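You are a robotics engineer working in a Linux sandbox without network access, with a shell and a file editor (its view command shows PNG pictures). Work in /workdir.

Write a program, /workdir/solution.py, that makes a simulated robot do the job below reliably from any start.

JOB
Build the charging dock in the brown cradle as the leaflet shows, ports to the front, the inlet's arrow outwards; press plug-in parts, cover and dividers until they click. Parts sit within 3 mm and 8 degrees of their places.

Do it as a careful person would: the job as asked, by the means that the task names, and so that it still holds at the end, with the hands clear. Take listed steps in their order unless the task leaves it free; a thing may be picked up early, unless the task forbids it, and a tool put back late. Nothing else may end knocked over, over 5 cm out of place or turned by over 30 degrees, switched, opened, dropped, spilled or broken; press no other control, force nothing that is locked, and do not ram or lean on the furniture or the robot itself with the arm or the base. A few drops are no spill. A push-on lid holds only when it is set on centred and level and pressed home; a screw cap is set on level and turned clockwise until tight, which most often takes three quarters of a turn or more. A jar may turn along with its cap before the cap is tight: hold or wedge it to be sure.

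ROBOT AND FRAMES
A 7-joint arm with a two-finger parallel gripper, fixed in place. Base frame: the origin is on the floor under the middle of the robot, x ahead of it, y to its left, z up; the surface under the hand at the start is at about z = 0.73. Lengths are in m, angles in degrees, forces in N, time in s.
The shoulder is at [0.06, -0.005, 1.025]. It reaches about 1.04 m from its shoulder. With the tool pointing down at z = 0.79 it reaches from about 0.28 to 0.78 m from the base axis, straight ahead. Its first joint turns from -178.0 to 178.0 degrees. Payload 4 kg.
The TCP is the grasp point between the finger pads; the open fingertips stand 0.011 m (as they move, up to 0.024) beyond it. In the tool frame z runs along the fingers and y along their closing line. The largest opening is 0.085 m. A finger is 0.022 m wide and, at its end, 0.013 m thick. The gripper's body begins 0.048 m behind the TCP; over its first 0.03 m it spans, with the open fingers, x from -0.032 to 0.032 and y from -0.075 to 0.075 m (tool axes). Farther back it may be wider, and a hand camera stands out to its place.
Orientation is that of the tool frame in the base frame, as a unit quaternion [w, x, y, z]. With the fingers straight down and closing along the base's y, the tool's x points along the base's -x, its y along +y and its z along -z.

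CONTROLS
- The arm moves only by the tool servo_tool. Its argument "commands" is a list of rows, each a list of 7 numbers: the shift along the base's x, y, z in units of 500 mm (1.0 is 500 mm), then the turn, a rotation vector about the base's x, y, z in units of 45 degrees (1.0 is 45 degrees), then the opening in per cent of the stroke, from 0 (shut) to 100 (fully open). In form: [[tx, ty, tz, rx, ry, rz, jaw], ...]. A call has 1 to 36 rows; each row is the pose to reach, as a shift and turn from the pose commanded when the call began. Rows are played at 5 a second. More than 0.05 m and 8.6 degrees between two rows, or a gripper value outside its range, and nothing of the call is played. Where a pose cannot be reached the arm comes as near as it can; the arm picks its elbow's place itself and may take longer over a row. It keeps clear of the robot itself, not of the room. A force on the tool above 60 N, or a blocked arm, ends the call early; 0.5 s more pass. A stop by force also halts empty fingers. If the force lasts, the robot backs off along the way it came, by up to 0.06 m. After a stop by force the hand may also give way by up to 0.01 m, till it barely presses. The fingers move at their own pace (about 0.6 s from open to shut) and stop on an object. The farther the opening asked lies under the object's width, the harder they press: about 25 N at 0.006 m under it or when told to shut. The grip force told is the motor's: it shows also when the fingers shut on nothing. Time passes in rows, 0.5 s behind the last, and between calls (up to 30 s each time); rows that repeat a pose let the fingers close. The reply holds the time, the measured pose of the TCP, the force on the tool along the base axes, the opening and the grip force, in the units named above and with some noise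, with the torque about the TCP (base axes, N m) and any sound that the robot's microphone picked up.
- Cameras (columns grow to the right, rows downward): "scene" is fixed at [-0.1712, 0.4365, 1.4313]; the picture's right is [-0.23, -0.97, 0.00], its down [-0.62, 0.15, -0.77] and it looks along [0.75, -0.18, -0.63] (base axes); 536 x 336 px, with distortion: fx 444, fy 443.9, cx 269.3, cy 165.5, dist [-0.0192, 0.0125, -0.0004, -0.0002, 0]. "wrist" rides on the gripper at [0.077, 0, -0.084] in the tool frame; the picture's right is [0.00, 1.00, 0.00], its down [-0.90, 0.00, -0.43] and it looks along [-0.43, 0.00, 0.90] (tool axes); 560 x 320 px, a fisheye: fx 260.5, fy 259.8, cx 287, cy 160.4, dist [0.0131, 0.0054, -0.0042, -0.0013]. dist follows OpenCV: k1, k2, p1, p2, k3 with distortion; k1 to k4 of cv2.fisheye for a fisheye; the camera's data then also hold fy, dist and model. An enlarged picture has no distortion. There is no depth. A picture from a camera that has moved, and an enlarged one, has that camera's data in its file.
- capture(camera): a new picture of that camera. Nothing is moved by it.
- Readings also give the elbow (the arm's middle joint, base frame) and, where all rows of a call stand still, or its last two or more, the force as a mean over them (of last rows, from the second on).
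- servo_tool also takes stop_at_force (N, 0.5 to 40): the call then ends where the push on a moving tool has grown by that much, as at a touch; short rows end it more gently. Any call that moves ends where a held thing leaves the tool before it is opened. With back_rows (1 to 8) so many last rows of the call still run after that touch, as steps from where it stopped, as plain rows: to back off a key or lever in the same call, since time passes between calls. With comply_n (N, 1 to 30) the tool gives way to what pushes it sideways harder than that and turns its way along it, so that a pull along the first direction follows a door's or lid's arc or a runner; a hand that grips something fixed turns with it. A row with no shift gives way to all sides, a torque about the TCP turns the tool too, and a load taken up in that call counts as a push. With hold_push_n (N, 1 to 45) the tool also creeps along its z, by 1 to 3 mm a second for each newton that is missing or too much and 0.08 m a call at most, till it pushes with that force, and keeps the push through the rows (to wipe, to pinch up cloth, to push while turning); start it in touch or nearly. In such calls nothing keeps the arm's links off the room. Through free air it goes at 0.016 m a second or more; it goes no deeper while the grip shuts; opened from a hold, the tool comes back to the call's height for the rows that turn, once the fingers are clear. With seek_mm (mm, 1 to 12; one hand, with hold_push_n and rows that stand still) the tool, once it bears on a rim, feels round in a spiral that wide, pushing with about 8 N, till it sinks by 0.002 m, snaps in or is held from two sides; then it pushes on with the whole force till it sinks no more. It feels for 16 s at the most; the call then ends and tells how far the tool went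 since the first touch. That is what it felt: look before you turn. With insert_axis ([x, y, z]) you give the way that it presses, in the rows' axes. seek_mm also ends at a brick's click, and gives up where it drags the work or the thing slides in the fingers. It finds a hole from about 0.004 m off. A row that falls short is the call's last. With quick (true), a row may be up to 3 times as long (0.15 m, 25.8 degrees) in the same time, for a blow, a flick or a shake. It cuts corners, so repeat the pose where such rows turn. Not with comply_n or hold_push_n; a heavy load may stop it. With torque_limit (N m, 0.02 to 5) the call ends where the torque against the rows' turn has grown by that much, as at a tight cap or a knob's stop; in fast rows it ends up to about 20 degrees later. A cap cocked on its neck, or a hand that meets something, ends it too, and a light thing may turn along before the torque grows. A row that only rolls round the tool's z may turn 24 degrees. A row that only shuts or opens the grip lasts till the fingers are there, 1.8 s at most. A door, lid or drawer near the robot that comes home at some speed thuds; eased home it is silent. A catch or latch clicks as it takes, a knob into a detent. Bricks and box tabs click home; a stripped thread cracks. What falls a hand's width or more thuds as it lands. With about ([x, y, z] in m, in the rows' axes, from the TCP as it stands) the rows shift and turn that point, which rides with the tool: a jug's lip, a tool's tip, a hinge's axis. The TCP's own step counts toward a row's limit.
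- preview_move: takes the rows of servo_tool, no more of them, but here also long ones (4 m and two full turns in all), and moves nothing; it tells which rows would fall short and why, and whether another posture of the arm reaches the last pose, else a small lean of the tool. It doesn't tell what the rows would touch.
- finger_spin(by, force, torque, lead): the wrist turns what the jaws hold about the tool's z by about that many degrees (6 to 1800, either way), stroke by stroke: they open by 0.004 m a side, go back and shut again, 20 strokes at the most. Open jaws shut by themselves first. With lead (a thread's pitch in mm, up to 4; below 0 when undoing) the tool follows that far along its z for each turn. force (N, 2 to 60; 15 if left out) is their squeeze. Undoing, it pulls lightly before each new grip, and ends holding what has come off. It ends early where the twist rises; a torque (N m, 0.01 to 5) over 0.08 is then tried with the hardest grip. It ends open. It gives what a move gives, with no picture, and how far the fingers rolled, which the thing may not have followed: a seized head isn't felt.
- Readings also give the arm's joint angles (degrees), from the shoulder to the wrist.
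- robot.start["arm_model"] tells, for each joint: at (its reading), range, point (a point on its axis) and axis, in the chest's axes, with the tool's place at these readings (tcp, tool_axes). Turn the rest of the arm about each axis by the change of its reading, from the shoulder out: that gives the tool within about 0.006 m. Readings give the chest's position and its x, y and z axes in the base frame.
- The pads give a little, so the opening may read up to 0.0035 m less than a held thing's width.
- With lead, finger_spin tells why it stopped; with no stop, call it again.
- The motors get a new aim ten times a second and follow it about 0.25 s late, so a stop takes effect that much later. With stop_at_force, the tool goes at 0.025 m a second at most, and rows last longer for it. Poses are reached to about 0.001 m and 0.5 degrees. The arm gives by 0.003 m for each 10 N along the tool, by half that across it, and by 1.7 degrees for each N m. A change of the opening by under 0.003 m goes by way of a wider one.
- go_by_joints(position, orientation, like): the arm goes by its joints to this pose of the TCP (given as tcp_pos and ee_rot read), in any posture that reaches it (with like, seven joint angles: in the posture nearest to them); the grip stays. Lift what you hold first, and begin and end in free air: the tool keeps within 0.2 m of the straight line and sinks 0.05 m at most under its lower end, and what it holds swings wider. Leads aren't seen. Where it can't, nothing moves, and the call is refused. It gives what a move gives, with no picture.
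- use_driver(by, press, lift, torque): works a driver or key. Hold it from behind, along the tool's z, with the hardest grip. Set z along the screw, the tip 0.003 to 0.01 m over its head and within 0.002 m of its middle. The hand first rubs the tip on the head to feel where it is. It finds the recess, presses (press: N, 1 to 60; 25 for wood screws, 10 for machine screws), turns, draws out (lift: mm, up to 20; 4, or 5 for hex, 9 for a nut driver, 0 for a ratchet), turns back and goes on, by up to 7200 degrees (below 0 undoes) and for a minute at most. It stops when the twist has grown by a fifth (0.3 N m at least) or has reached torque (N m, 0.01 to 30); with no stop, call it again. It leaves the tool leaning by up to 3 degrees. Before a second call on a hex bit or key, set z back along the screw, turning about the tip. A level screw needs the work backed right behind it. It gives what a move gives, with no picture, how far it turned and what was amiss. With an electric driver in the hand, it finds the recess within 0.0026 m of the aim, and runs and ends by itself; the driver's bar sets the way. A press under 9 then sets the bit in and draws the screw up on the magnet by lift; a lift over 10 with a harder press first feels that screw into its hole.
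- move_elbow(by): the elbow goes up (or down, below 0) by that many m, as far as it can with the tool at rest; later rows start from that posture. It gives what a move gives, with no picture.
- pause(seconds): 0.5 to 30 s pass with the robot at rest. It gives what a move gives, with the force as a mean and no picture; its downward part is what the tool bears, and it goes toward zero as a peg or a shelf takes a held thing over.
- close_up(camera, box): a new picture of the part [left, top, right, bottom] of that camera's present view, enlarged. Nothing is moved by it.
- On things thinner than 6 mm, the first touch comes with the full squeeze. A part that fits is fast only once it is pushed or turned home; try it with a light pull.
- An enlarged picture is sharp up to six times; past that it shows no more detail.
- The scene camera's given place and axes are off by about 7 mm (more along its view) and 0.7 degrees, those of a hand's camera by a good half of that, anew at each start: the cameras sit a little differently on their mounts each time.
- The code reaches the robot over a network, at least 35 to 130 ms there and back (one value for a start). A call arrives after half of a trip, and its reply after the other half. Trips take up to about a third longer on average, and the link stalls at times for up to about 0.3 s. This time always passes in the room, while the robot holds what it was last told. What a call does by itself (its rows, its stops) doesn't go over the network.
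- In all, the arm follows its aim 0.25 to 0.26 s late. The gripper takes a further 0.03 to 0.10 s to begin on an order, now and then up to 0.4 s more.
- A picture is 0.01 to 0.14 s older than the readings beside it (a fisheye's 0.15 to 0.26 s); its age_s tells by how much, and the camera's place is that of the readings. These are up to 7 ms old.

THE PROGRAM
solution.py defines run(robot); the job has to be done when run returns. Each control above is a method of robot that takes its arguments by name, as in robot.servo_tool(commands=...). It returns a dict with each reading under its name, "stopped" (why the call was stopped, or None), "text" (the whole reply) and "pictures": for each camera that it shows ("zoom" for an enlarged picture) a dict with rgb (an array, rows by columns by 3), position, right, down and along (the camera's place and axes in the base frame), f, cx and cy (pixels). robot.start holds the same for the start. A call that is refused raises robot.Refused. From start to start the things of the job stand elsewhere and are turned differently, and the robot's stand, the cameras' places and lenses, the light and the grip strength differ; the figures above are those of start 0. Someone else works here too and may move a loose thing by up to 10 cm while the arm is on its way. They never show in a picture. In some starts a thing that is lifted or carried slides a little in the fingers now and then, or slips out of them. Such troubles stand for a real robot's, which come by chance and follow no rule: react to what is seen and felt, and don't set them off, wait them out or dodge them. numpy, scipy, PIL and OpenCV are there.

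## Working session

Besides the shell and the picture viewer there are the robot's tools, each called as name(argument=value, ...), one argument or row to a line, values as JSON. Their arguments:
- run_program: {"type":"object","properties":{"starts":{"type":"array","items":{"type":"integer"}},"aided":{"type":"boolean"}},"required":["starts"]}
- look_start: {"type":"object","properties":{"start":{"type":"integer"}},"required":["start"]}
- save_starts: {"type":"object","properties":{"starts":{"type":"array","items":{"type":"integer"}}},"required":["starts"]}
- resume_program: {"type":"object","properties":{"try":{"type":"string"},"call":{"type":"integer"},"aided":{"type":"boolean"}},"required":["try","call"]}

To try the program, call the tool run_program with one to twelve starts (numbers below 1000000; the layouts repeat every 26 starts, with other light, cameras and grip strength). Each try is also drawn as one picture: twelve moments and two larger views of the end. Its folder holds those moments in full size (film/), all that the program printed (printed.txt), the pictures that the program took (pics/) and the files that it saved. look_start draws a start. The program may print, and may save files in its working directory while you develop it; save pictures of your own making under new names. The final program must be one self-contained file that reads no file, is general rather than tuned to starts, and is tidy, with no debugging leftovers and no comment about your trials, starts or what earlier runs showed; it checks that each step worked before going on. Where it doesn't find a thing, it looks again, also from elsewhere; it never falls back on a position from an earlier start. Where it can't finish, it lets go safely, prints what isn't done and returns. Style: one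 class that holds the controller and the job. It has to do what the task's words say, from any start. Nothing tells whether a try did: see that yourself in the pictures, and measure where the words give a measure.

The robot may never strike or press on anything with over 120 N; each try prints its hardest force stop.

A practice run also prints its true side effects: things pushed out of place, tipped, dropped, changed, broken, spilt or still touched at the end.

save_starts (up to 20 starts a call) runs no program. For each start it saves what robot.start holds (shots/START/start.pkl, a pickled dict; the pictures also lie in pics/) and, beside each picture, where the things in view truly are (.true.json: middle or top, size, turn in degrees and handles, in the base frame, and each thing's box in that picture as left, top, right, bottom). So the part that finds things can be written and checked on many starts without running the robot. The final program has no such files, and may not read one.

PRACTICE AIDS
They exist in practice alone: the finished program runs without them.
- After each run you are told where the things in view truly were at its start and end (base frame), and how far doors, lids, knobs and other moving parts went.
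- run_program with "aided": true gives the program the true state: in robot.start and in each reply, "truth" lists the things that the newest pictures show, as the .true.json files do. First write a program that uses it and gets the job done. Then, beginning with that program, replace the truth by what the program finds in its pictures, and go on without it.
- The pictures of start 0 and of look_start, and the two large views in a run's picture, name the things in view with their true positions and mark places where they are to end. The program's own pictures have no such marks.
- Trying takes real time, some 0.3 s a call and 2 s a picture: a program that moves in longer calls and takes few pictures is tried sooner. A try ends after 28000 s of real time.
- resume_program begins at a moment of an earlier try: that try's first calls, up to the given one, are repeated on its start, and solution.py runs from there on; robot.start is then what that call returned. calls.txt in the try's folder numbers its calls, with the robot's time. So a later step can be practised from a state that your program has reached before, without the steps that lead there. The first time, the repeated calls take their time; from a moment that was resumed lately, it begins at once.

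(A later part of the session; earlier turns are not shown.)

```bash
cd /workdir; ls; wc -l src/*.py dev/*.py; cat build.sh; cat src/10_geom.py src/15_arm.py
```

```text
__pycache__
all8.sh
ba.py
build.sh
dev
dims.py
e1.py
explib.py
lay.py
lib.py
mont.py
ortho.py
pics
runs
shots
sim.py
solution.py
src
start0
t1.py
t10.py
t11.py
t12.py
t13.py
t14.py
t2.py
t3.py
t4.py
t5.py
t6.py
t7.py
t8.py
t9.py
tmp
  132 src/10_geom.py
  105 src/15_arm.py
   69 src/20_shapes.py
  133 src/25_models.py
  156 src/30_edges.py
  271 src/35_find.py
   75 src/40_grips.py
  346 src/60_job.py
   33 dev/collect.py
   18 dev/log.py
 1338 total
#!/bin/bash
cd /workdir; cat src/*.py $(for d in "$@"; do echo dev/$d.py; done) > solution.py; python3 -m py_compile solution.py && wc -l solution.py
import functools
import itertools
from types import SimpleNamespace as Record

import cv2
import numpy as np
from scipy import ndimage
from scipy.spatial.transform import Rotation


# ---------------------------------------------------------------- geometry

def turn(axis, degrees):
    """Rotation matrix about axis 0, 1 or 2."""
    c, s = np.cos(np.radians(degrees)), np.sin(np.radians(degrees))
    i, j = (axis + 1) % 3, (axis + 2) % 3
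    R = np.eye(3)
    R[i, i], R[i, j], R[j, i], R[j, j] = c, -s, s, c
    return R


def pose(p=(0, 0, 0), R=np.eye(3)):
    T = np.eye(4)
    T[:3, :3], T[:3, 3] = R, p
    return T


def flat(x, y, z=0.0, yaw=0.0):
    """A level pose."""
    return pose((x, y, z), turn(2, yaw))


def inverse(T):
    return pose(-T[:3, :3].T @ T[:3, 3], T[:3, :3].T)


def apply(T, points):
    return np.asarray(points, float) @ T[:3, :3].T + T[:3, 3]


def shifted(T, d):
    return pose(T[:3, 3] + d, T[:3, :3])


def rotation(vector):
    """Rotation matrix of a rotation vector in degrees."""
    return Rotation.from_rotvec(vector, degrees=True).as_matrix()


def rotation_vector(R):
    return Rotation.from_matrix(R).as_rotvec(degrees=True)


def angle_between(A, B):
    return np.degrees(np.arccos(np.clip((np.sum(A[:3, :3] * B[:3, :3]) - 1) / 2, -1, 1)))


def yaw_of(T):
    return np.degrees(np.arctan2(T[1, 0], T[0, 0]))


def tilt_of(T):
    return np.degrees(np.arccos(np.clip(T[2, 2], -1, 1)))


def wrapped(degrees):
    return (degrees + 180) % 360 - 180


def unit(v):
    return v / np.maximum(np.linalg.norm(v, axis=-1, keepdims=True), 1e-9)


# A set of boxes is an array of rows: middle (3), half sizes (3), axes (3 x 3, row by row).

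SIGNS = np.array(list(itertools.product((-1.0, 1.0), repeat=3)))
NO_BOXES = np.zeros((0, 15))


def box(middle, size, R=np.eye(3)):
    return np.concatenate([middle, np.divide(size, 2), np.ravel(R)])[None]


def placed(boxes, T):
    """Boxes moved by a pose; or each of several sets of boxes moved by its own pose."""
    R = T[..., None, :3, :3]
    middles, axes = (R @ boxes[..., :3, None])[..., 0] + T[..., None, :3, 3], R @ boxes[..., 6:].reshape(*boxes.shape[:-1], 3, 3)
    return np.concatenate([middles, boxes[..., 3:6], axes.reshape(*boxes.shape[:-1], 9)], -1)


def grown(boxes, by):
    return np.hstack([boxes[:, :3], boxes[:, 3:6] + by, boxes[:, 6:]])


def corners(boxes):
    axes = boxes[:, 6:].reshape(-1, 3, 3)
    return boxes[:, None, :3] + (SIGNS * boxes[:, None, 3:6]) @ axes.transpose(0, 2, 1)


def gaps(first, second, far=25.0):
    """For each of the first boxes, its distance from the second ones by separating axes; below 0 where they overlap."""
    least = np.full(len(first), float(far))
    spans = [(np.abs(b[:, 6:].reshape(-1, 3, 3)) @ b[:, 3:6, None])[..., 0] for b in (first, second)]
    for other, reach in zip(second, spans[1]):
        near = np.nonzero((np.abs(first[:, :3] - other[:3]) - spans[0] - reach).max(1) < least)[0]
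        if len(near):
            A, B = first[near, 6:].reshape(-1, 3, 3).transpose(0, 2, 1), other[6:].reshape(3, 3).T
            across = np.cross(A[:, :, None], B).reshape(-1, 9, 3)
            across = np.where(np.linalg.norm(across, axis=2, keepdims=True) > 0.05, unit(across), A[:, :1])
            axes = np.concatenate([A, np.broadcast_to(B, A.shape), across], 1)
            room = (np.abs(axes @ (first[near, :3] - other[:3])[..., None])
                    - np.abs(axes @ A.transpose(0, 2, 1)) @ first[near, 3:6, None] - np.abs(axes @ B.T) @ other[3:6, None])
            least[near] = np.minimum(least[near], room.max((1, 2)))
    return least


def gap(first, second, far=25.0):
    """The least distance between two sets of boxes."""
    return gaps(*sorted((first, second), key=len, reverse=True), far).min(initial=far)


def hidden(points, eye, boxes):
    """Which points have one of the boxes between them and the eye."""
    if not len(boxes) or not len(points):
        return np.zeros(len(points), bool)
    axes = boxes[:, 6:].reshape(-1, 3, 3)
    start = (eye - boxes[:, None, :3]) @ axes
    way = (points - eye) @ axes
    way[np.abs(way) < 1e-9] = 1e-9
    a, b = (-boxes[:, None, 3:6] - start) / way, (boxes[:, None, 3:6] - start) / way
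    enter, leave = np.minimum(a, b).max(2), np.maximum(a, b).min(2)
    return ((enter < leave) & (enter < 1) & (leave > 0)).any(0)


# ---------------------------------------------------------------- arm and hand

UPPER_ARM, FOREARM, WRIST_TO_TCP = 420.8, 314.3, 309.5
SWIVELS = np.array([0.0, 12, -12, 25, -25, 40, -40])
CAMERA_AXES = np.array([[0, 1, 0], [-0.9019, 0, -0.4319], [-0.4319, 0, 0.9019]]).T
CAMERA_ON_TOOL = pose((77, 0, -84), Rotation.from_matrix(CAMERA_AXES).as_matrix())
STROKE = 85.0


def turns(axis, degrees):
    """Rotation matrices about axis 0, 1 or 2, for an array of angles."""
    c, s = np.cos(np.radians(degrees)), np.sin(np.radians(degrees))
    i, j = (axis + 1) % 3, (axis + 2) % 3
    R = np.zeros(np.shape(degrees) + (3, 3))
    R[..., axis, axis], R[..., i, i], R[..., i, j], R[..., j, i], R[..., j, j] = 1, c, -s, s, c
    return R


def pointing(heading, pitch):
    """The tool's axes, with the camera behind it and the fingers pitched from straight down towards the heading."""
    return turn(2, heading) @ turn(1, -pitch) @ np.diag([-1.0, 1, -1])


def tool_at(arm, q):
    """The tool's pose at these joint angles, leaving out the links' small sideways offsets."""
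    upper = turn(2, q[0]) @ turn(1, q[1])
    lower = upper @ turn(2, -q[2]) @ turn(1, q[3])
    R = lower @ turn(2, -q[4]) @ turn(1, q[5]) @ turn(2, 180 - q[6])
    return pose(arm.shoulder + UPPER_ARM * upper[:, 2] + FOREARM * lower[:, 2] + WRIST_TO_TCP * R[:, 2], R)


def postures(arm, tools):
    """Joint angles for tool poses, one set for each elbow swivel and wrist flip, and the strain of each set."""
    tools = np.reshape(tools, (-1, 4, 4))
    wrist = tools[:, :3, 3] - WRIST_TO_TCP * tools[:, :3, 2] - arm.shoulder
    reach = np.linalg.norm(wrist, axis=1)

    def angle(cosine):
        return np.degrees(np.arccos(np.clip(cosine, -1, 1)))

    def euler(R):
        return (np.degrees(np.arctan2(R[..., 1, 2], R[..., 0, 2])), angle(R[..., 2, 2]),
                -np.degrees(np.arctan2(R[..., 2, 1], -R[..., 2, 0])))

    elbow = angle((reach ** 2 - UPPER_ARM ** 2 - FOREARM ** 2) / (2 * UPPER_ARM * FOREARM))[:, None]
    inner = angle((UPPER_ARM ** 2 + reach ** 2 - FOREARM ** 2) / (2 * UPPER_ARM * reach))[:, None]
    line = turns(2, np.degrees(np.arctan2(wrist[:, 1], wrist[:, 0]))) @ turns(1, angle(wrist[:, 2] / reach))
    upper = line[:, None] @ turns(2, SWIVELS) @ turns(1, -inner)
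    hand = (upper @ turns(1, elbow)).swapaxes(-1, -2) @ tools[:, None, :3, :3] @ turn(2, 180)
    q = np.stack([*euler(upper), elbow + 0 * SWIVELS, *euler(hand)], -1) * (1, 1, 1, 1, -1, 1, 1)
    q = np.concatenate([q, wrapped(q * (1, 1, 1, 1, 1, -1, 1) + (0, 0, 0, 0, 180, 0, 180))], 1)
    room = np.minimum(q - arm.limits[:, 0], arm.limits[:, 1] - q)
    room[..., 3] = np.minimum(q[..., 3] - 10, arm.limits[3, 1] - q[..., 3])
    room = np.concatenate([room, np.abs(q[..., 5:6]) - 6, np.abs(q[..., 1:2])], -1)
    strain = np.maximum(20 - room, 0).sum(-1) / 15 + np.tile(np.abs(SWIVELS), 2) / 40 + np.abs(q[..., 4]) / 150
    fit = (room.min(-1) > 5) & (np.hypot(wrist[:, 0], wrist[:, 1]) > 230)[:, None]
    return q, np.where(fit, strain, np.inf)


def strain_of(arm, tools):
    """How hard it is to hold each pose; infinite where it is out of reach."""
    return postures(arm, tools)[1].min(1)


def tip_of(opening):
    """How far the fingertips stand beyond the TCP."""
    return 24.2 - 57.15 + np.sqrt(57.15 ** 2 - (opening / 2 - 6.2) ** 2)


def span(x, y, z):
    """A box from its ranges."""
    return box(np.mean([x, y, z], 1), np.abs(np.diff([x, y, z])[:, 0]))


WRIST = np.vstack([span((-32, 32), (-40, 40), (-100, -48)), span((-45, 45), (-46, 46), (-360, -98)),
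                   span((38, 99), (-18, 18), (-130, -84)), span((-55, -30), (-25, 25), (-123, -82)),
                   span((38, 80), (-48, 48), (-170, -135))])


def finger_boxes(opening, shut_to=None):
    """The room that the fingers and their links take while they go from one opening to a smaller one."""
    shut_to = opening if shut_to is None else shut_to
    a, b, tip, back = shut_to / 2, opening / 2, max(tip_of(shut_to), tip_of(opening)), tip_of(opening)
    links = span((-20, 20), (-63 - 0.3 * b, 63 + 0.3 * b), (-100, -42))
    return np.vstack([span((-wide, wide), (side * a, side * outer), depth) for side in (-1, 1)
                      for wide, outer, depth in ((11, b + 8, (tip - 6, tip)), (11, b + 13.5, (back - 38, tip - 5)),
                                                 (20, b + 33, (back - 50, tip - 37)),
                                                 (20, 50 + 0.6 * b, (-48, tip - 46)))] + [links])


def hand_boxes(opening, shut_to=None):
    return np.vstack([finger_boxes(opening, shut_to), WRIST])


def camera_of(picture):
    axes = np.array([picture['right'], picture['down'], picture['along']]).T
    return pose(1000 * np.array(picture['position']), Rotation.from_matrix(axes).as_matrix())


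def outlook(point, heading, slant, distance, up):
    """The tool's pose for looking at a point, so that it lies some degrees above the picture's middle."""
    R = pointing(heading, slant + up - np.degrees(np.arccos(CAMERA_ON_TOOL[2, 2])))
    return pose(point - distance * pointing(heading, slant)[:, 2] - R @ CAMERA_ON_TOOL[:3, 3], R)
```

```bash
cd /workdir; cat src/20_shapes.py src/25_models.py
```

```text
# ---------------------------------------------------------------- shapes
# A shape is made of pieces, each with boxes, edges and spots.
# An edge is (start, end, normal of one face, normal of the other face, radius of its rounding).
# A spot is (point, normal, colour, weight); with a weight below 0 it must not have that colour.

def piece(boxes=NO_BOXES, edges=(), spots=()):
    return Record(boxes=boxes, edges=list(edges), spots=list(spots))


def block(x, y, length, width, z0, z1, radius=0.0, edges='all', solid=True):
    """An upright box, with 'all' its edges, those 'above' its foot, its 'top' ones or 'none'."""
    middle, size, E = np.array([x, y, (z0 + z1) / 2]), np.array([length, width, z1 - z0], float), np.eye(3)
    half, lines = size / 2 - radius, []
    for k, a, b in itertools.product(range(3), (-1, 1), (-1, 1)):
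        first, second = a * E[(k + 1) % 3], b * E[(k + 2) % 3]
        if (first + second)[2] >= {'all': -1, 'above': 0, 'top': 1, 'none': 2}[edges]:
            at = middle + half * (first + second)
            lines.append((at - half * E[k], at + half * E[k], first, second, radius))
    return piece(box(middle, size) if solid else NO_BOXES, lines)


def solid(x, y, z):
    return piece(span(x, y, z))


def figure(points, normal=(0, 0, 1)):
    """A closed line on a face."""
    points, normal = np.array(points, float), np.array(normal, float)
    return piece(edges=[(a, b, normal, normal, 0.0) for a, b in zip(points, np.roll(points, -1, 0))])


def rim(x, y, length, width, z):
    """The edge of a pocket or label on a level face."""
    return figure([(x + a * length / 2, y + b * width / 2, z) for a, b in ((-1, -1), (1, -1), (1, 1), (-1, 1))])


def paint(colour, xs, ys, zs, normal=(0, 0, 1), weight=1.0):
    """A grid of spots."""
    return piece(spots=[(p, normal, colour, weight) for p in itertools.product(*map(np.atleast_1d, (xs, ys, zs)))])


def coat(colour, length, width, z0, z1, inset=1.5, count=3):
    """Spots on all faces of an upright box."""
    ends, spots = np.array([(-length / 2, length / 2), (-width / 2, width / 2), (z0, z1)]), []
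    for k, side in itertools.product(range(3), (0, 1)):
        grid = [[ends[i, side]] if i == k else np.linspace(*(ends[i] + (inset, -inset)), count) for i in range(3)]
        spots += paint(colour, *grid, normal=np.eye(3)[k] * (2 * side - 1)).spots
    return piece(spots=spots)


def make_shape(spacing, *pieces, skin=None):
    """Boxes, spots, and points about every spacing mm along the edges; skin is the colour of the first piece."""
    rows = []
    for number, part in enumerate(pieces):
        for a, b, first, second, radius in part.edges:
            length = np.linalg.norm(b - a)
            count = max(1, int(round(min(length / spacing, 4 * np.sqrt(length / spacing)))))
            rows += [[*(a + (b - a) * (i + 1) / (count + 1)), *(b - a) / length, *first, *second, radius, number]
                     for i in range(count)]
    rows, boxes = np.array(rows), np.vstack([p.boxes for p in pieces])
    spots, normals, colours, weights = map(np.array, zip(*itertools.chain(*(p.spots for p in pieces))))
    hull = corners(boxes).reshape(-1, 3)
    low, high = hull.min(0), hull.max(0)
    return Record(points=rows[:, :3], along=rows[:, 3:6], faces=rows[:, 6:12].reshape(-1, 2, 3), radius=rows[:, 12],
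                  spots=spots.astype(float), normals=normals.astype(float), colours=colours, weights=weights,
                  boxes=boxes, hull=hull, middle=(low + high) / 2, size=high - low, skin=skin,
                  body=np.nonzero(rows[:, 13] == 0)[0])


# ---------------------------------------------------------------- the things on the bench
# Each has its origin in the middle of its foot, x to the right and y to the back as it sits in the dock.

SIDES = (-1, 1)
FRONT, BACK, DOWN = (0, -1, 0), (0, 1, 0), (0, 0, -1)
PORT_COLOURS = ('blue', 'orange', 'blue', 'blue', 'orange')
PORT_XS = (-50, -25, 0, 25, 50)
SLOT_XS = (-66, -22, 22, 66)
TRAY_PITCH = 46.85
TRAY_SLOTS = [(-143.5, 17.1, 4.2)] + [(41 * i, 13.2, 3.6) for i in (-0.5, 0.5, 1.5, 2.5, 3.5)]


def port_shape(colour, wide, high):
    """A module with its blade below and its connector in front."""
    mouth = [(a * wide / 2, -9, 18.4 + b * high / 2) for a, b in ((-1, -1), (1, -1), (1, 1), (-1, 1))]
    return make_shape(2.5, block(0, 0, 18, 14, 6, 26, 0.8), block(0, 0, 12, 2.4, 0, 6, 0.2), figure(mouth, FRONT),
                      solid((-wide / 2, wide / 2), (-9, -7), (18.4 - high / 2, 18.4 + high / 2)),
                      coat(colour, 18, 14, 6, 26, count=2), paint(colour, (-3, 0, 3), 7, 18.4, BACK, 2),
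                      paint(colour, (-3, 0, 3), -9, 18.4, FRONT, -2),
                      *[paint('gold', (-3, 3), 1.2 * s, 2.5, (0, s, 0), 0.5) for s in SIDES],
                      *[paint(colour, (-3, 3), 1.2 * s, 2.5, (0, s, 0), -1) for s in SIDES],
                      paint(colour, (-3, 0, 3), 0, 0, DOWN, -2), skin=colour)


SLOPE = pose((0, 0, 2), turn(0, 60))
SHEET = apply(SLOPE, [(-210, 2, 0), (210, 2, 0), (210, 297, 0), (-210, 297, 0)])

SHAPES = dict(
    leaflet=make_shape(
        8, figure(SHEET, SLOPE[:3, 2]), piece(placed(span((-210, 210), (0, 297), (-250, 0)), SLOPE)),
        *[paint('white', (-203, 203), s / 2, 2 + 0.866 * s, SLOPE[:3, 2]) for s in (8, 40, 80, 120)],
        paint('green', (-222, 222), (0, 20), 0), paint('green', (-200, -160, 160, 200), -8, 0)),
    cradle=make_shape(
        6, block(0, 0, 222, 90, 0, 16, 0.3, 'top', False), rim(0, 0, 189.6, 59.6, 14), rim(0, -39, 50.2, 9.2, 16),
        solid((-111, 111), (-45, 45), (0, 8)), *[solid((-111, 111), (29.8 * s, 45 * s), (8, 16)) for s in SIDES],
        *[solid((94.8 * s, 111 * s), (-30, 30), (8, 16)) for s in SIDES],
        paint('brown', np.linspace(-106, 106, 11), 39, 16), paint('brown', (-106, -80, -50, 50, 80, 106), -39, 16),
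        paint('brown', (-106, 106), (-20, 0, 20), 16), paint('brown', (-70, -25, 25, 70), 0, 8),
        paint('brown', (-22, 0, 22), -39, 16, weight=-1)),
    tray=make_shape(
        6, block(0, 0, 345, 110, 0, 14, 0, 'top'), rim(-3 * TRAY_PITCH, 24, 19.6, 25.6, 14),
        rim(-TRAY_PITCH, 24, 12, 31.5, 14), *[rim(x, -33, 19.6, 15.7, 14) for x in (-102.5, -61.5)],
        *[rim(x, -33, length, width, 14) for x, length, width in TRAY_SLOTS],
        paint('beige', np.linspace(-167, 167, 9), (-50, -12, 50), 14),
        paint('beige', np.linspace(-160, 160, 5), (-63, 63), 14, weight=-0.5),
        paint('beige', (-181, 181), (-40, 0, 40), 14, weight=-1)),
    case=make_shape(
        4, block(0, 0, 188, 58, 0, 11, 0.8, 'top', False), block(0, 0, 183.2, 53.4, 11, 17.5, 0, 'top', False),
        rim(5, 0, 131, 47.2, 16.3), rim(-65.5, 0, 3.6, 47.2, 16.3), rim(-79.5, 0, 19.5, 25, 16.3),
        rim(83.2, 0, 11.6, 30.9, 16.3), solid((-94, 94), (-29, 29), (0, 3)),
        *[solid((-94, 94), (23.6 * s, 29 * s), (0, 11)) for s in SIDES],
        *[solid((-91.6, 91.6), (23.6 * s, 26.7 * s), (11, 17.5)) for s in SIDES],
        *[solid(x, (-24, 24), (0, 17.5)) for x in ((-91.6, -89.3), (-69.7, -67.3), (-63.7, -60.5), (70.5, 77.4), (89, 91.6))],
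        *[solid(x, (y * s, 24 * s), (0, 17.5)) for s in SIDES for x, y in (((-90, -69), 12.5), ((77, 90), 15.5))],
        paint('grey', np.linspace(-50, 60, 6), (-12, 12), 3), paint('grey', (-88, -76, 74, 88), (-22, 22), 17.5),
        paint('grey', np.linspace(-60, 60, 5), (-26, 26), 17.5)),
    board=make_shape(
        3, block(0, 0, 130, 46, 0, 1.6, 0, 'top'), *[block(x, -15.5, 19, 9, 1.6, 9, 0.4, 'above') for x in PORT_XS],
        *[rim(x, -15.5, 12.8, 3.3, 7.9) for x in PORT_XS], block(-50.8, 12.6, 23, 10, 1.6, 9.3, 0.4, 'above'),
        block(0, 11, 16, 20.5, 1.6, 17.6, 1.5, 'above'), block(0, 11, 23.7, 14, 1.6, 16.3, 0.3, 'above'),
        *[block(26 * s, 12.5, 10, 4, 1.6, 13.6, 0.5, 'above') for s in SIDES], solid((40, 63), (7, 19), (1.6, 15)),
        *[paint(c, (x - 7, x + 7), (-19, -12), 9) for x, c in zip(PORT_XS, PORT_COLOURS)],
        paint('red', (-59, -43), (9, 16), 9.3), paint('yellow', (-4, 4), (5, 11, 17), 17.6)),
    cover=make_shape(
        4, block(0, 0, 188, 58, 0, 36, 0, 'above'), *[rim(x, 0, 5.75, 30.75, 35.2) for x in SLOT_XS],
        paint('white', (-89, -78, -44, 0, 44, 78, 89), (-24, 0, 24), 36), paint('white', SLOT_XS, (-8, 8), 36, weight=-1),
        paint('recess', np.add(PORT_XS, 5), -29, 17.5, FRONT, 3), paint('recess', np.subtract(PORT_XS, 5), 29, 17.5, BACK, -3)),
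    blue=port_shape('blue', 13.2, 5.5),
    orange=port_shape('orange', 8.5, 3.2),
    fuse=make_shape(2.5, block(0, 0, 22, 11, 6, 25, 0.8), block(0, 0, 16, 3, 0, 6, 0.2), coat('red', 22, 11, 6, 25, count=2),
                    *[paint('red', (-4, 4), 1.5 * s, 2.5, (0, s, 0), -1) for s in SIDES],
                    paint('red', (-4, 0, 4), 0, 0, DOWN, -2), skin='red'),
    sink=make_shape(
        2.5, block(0, 0, 18, 14, 0, 18, 0.3, solid=False), solid((-9, 9), (-7, 7), (0, 26)),
        *[block(3.36 * i - 8.4, 0, 1.2, 14, 18, 26, 0, 'above', False) for i in range(6)],
        paint('fins', (-6, -2, 2, 6), (-4, 0, 4), 26), *[paint('fins', (-5, 0, 5), 7 * s, 23, (0, s, 0), 0.5) for s in SIDES]),
    inlet=make_shape(
        2.5, block(0, 0, 18.6, 24, 0, 25.6, 0.5), figure([(-6.4, 0, 25.6), (4.1, 5.5, 25.6), (4.1, -5.5, 25.6)]),
        coat('dark', 18.6, 24, 0, 25.6, count=2), paint('dark', -5, (-4.5, 4.5), 25.6),
        paint('mark', 2.6, (-3, 0, 3), 25.6, weight=2), paint('mark', (-3, -0.5), 0, 25.6, weight=2),
        paint('mark', (-3, 3), (-3, 3), 0, DOWN, -1), paint('slate', 0, (-9, 9), 0, DOWN), skin='dark'),
    fan=make_shape(2.5, block(0, 0, 10, 30, 0, 30, 0.5), coat('dark', 10, 30, 0, 30, count=2),
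                   paint('slate', (-2, 2), (-6, 0, 6), 30), skin='dark'),
    wall=make_shape(3, block(0, 0, 3, 46, 0, 33.5, 0.3), coat('yellow', 3, 46, 8, 33.5), skin='yellow'),
    divider=make_shape(
        3, solid((-2.5, 2.5), (-23, 23), (6, 53.5)), solid((-2.5, 2.5), (-15, 15), (0, 6)),
        piece(edges=[e for e in block(0, 0, 5, 46, 6, 43, 0.5).edges if e[0][2] < 40]),
        piece(edges=[e for e in block(0, 0, 5, 26, 6, 53.5, 0.5, 'top').edges if e[0][0] == e[1][0]]),
        coat('teal', 5, 40, 10, 50)))

LARGE = ('tray', 'case', 'cover', 'board')

# What gives each kind away: a colour, at about this height and over about this size.
SIGNS_OF = dict(tray=('beige', 14, 80), cover=('white', 36, 50), case=('grey', 8, 50), board=('yellow', 17, 14), blue=('blue', 17, 16),
                orange=('orange', 20, 16), fuse=('red', 20, 14), inlet=('dark', 24, 20), fan=('slate', 30, 13),
                sink=('fins', 27, 14), wall=('yellow', 8, 20), divider=('teal', 10, 25))



def seat(kind, host, x, y, z, depth, clicks=False):
    """A place for a part in its host's frame; the part slides in over this depth."""
    return Record(kind=kind, host=host, pose=flat(x, y, z), depth=depth, clicks=clicks)


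STEPS = [seat('case', 'cradle', 0, 0, 8, 8), seat('board', 'case', 5, 0, 3, 14.5),
         seat('fan', 'case', 83.2, 0, 3, 14.5, True), seat('wall', 'case', -65.5, 0, 3, 14.5, True),
         seat('inlet', 'case', -79.5, 0, 3, 14.5, True),
         *[seat('sink', 'board', x, 12.5, 1.6, 12, True) for x in (-26, 26)], seat('fuse', 'board', -50.8, 12.6, 3.3, 6, True),
         *[seat(colour, 'board', x, -15.5, 3, 6, True) for colour, x in zip(PORT_COLOURS, PORT_XS)],
         seat('cover', 'case', 0, 0, 11, 26, True), *[seat('divider', 'cover', x, 0, 30, 6, True) for x in SLOT_XS]]
STANDS = [seat('wall', 'tray', -2 * TRAY_PITCH, 24, 5, 9), *[seat('divider', 'tray', i * TRAY_PITCH, 24, 8, 6) for i in range(4)],
          seat('fuse', 'tray', TRAY_SLOTS[0][0], -33, 8, 6),
          *[seat(colour, 'tray', x, -33, 8, 6) for colour in ('blue', 'orange') for x, _, _ in TRAY_SLOTS]]
COUNTS = dict(cover=1, case=1, board=1, blue=3, orange=2, fuse=1, inlet=1, fan=1, sink=2, wall=1, divider=4)
EITHER_WAY = ('fan', 'wall', 'sink', 'fuse', 'divider')
BLADED = ('blue', 'orange', 'fuse')

# The workplace, seen from the cradle: the table, the room's wall and the chargers under test.
TABLE = span((-700, 900), (-260, 330), (-40, 0))
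FURNITURE = np.vstack([span((-700, 900), (270, 400), (0, 900)), span((345, 900), (90, 320), (0, 110)),
                       span((360, 900), (-40, 90), (0, 30))])
TABLE_HEIGHT = 730.0
WORK_AREA = ((-390, 365), (-248, 215))
STATIONS = ((0, -10, 0), (-270, 70, 0), (-260, -130, 0), (-20, -150, 0), (240, -140, 0), (230, 20, 0))
BY_CRADLE = dict(cradle=np.eye(4), tray=flat(-110, -125), leaflet=flat(0, 60.5))
BENCH = make_shape(
    20, block(0, 0, 222, 90, 0, 16, 0, 'top'), block(-110, -125, 345, 110, 0, 14, 0, 'top'),
    paint('brown', np.linspace(-100, 100, 7), (-30, 0, 34), 14, weight=2),
    paint('beige', np.linspace(-270, 50, 8), (-168, -140), 14),
    paint('green', np.linspace(-270, 100, 8), -208, 0), paint('green', (135, 200), (-40, 20), 0),
    *[paint('white', np.linspace(-190, 190, 6), 60 + s / 2, 0.866 * s, (0, -0.866, 0.5)) for s in (30, 150, 260)])
```

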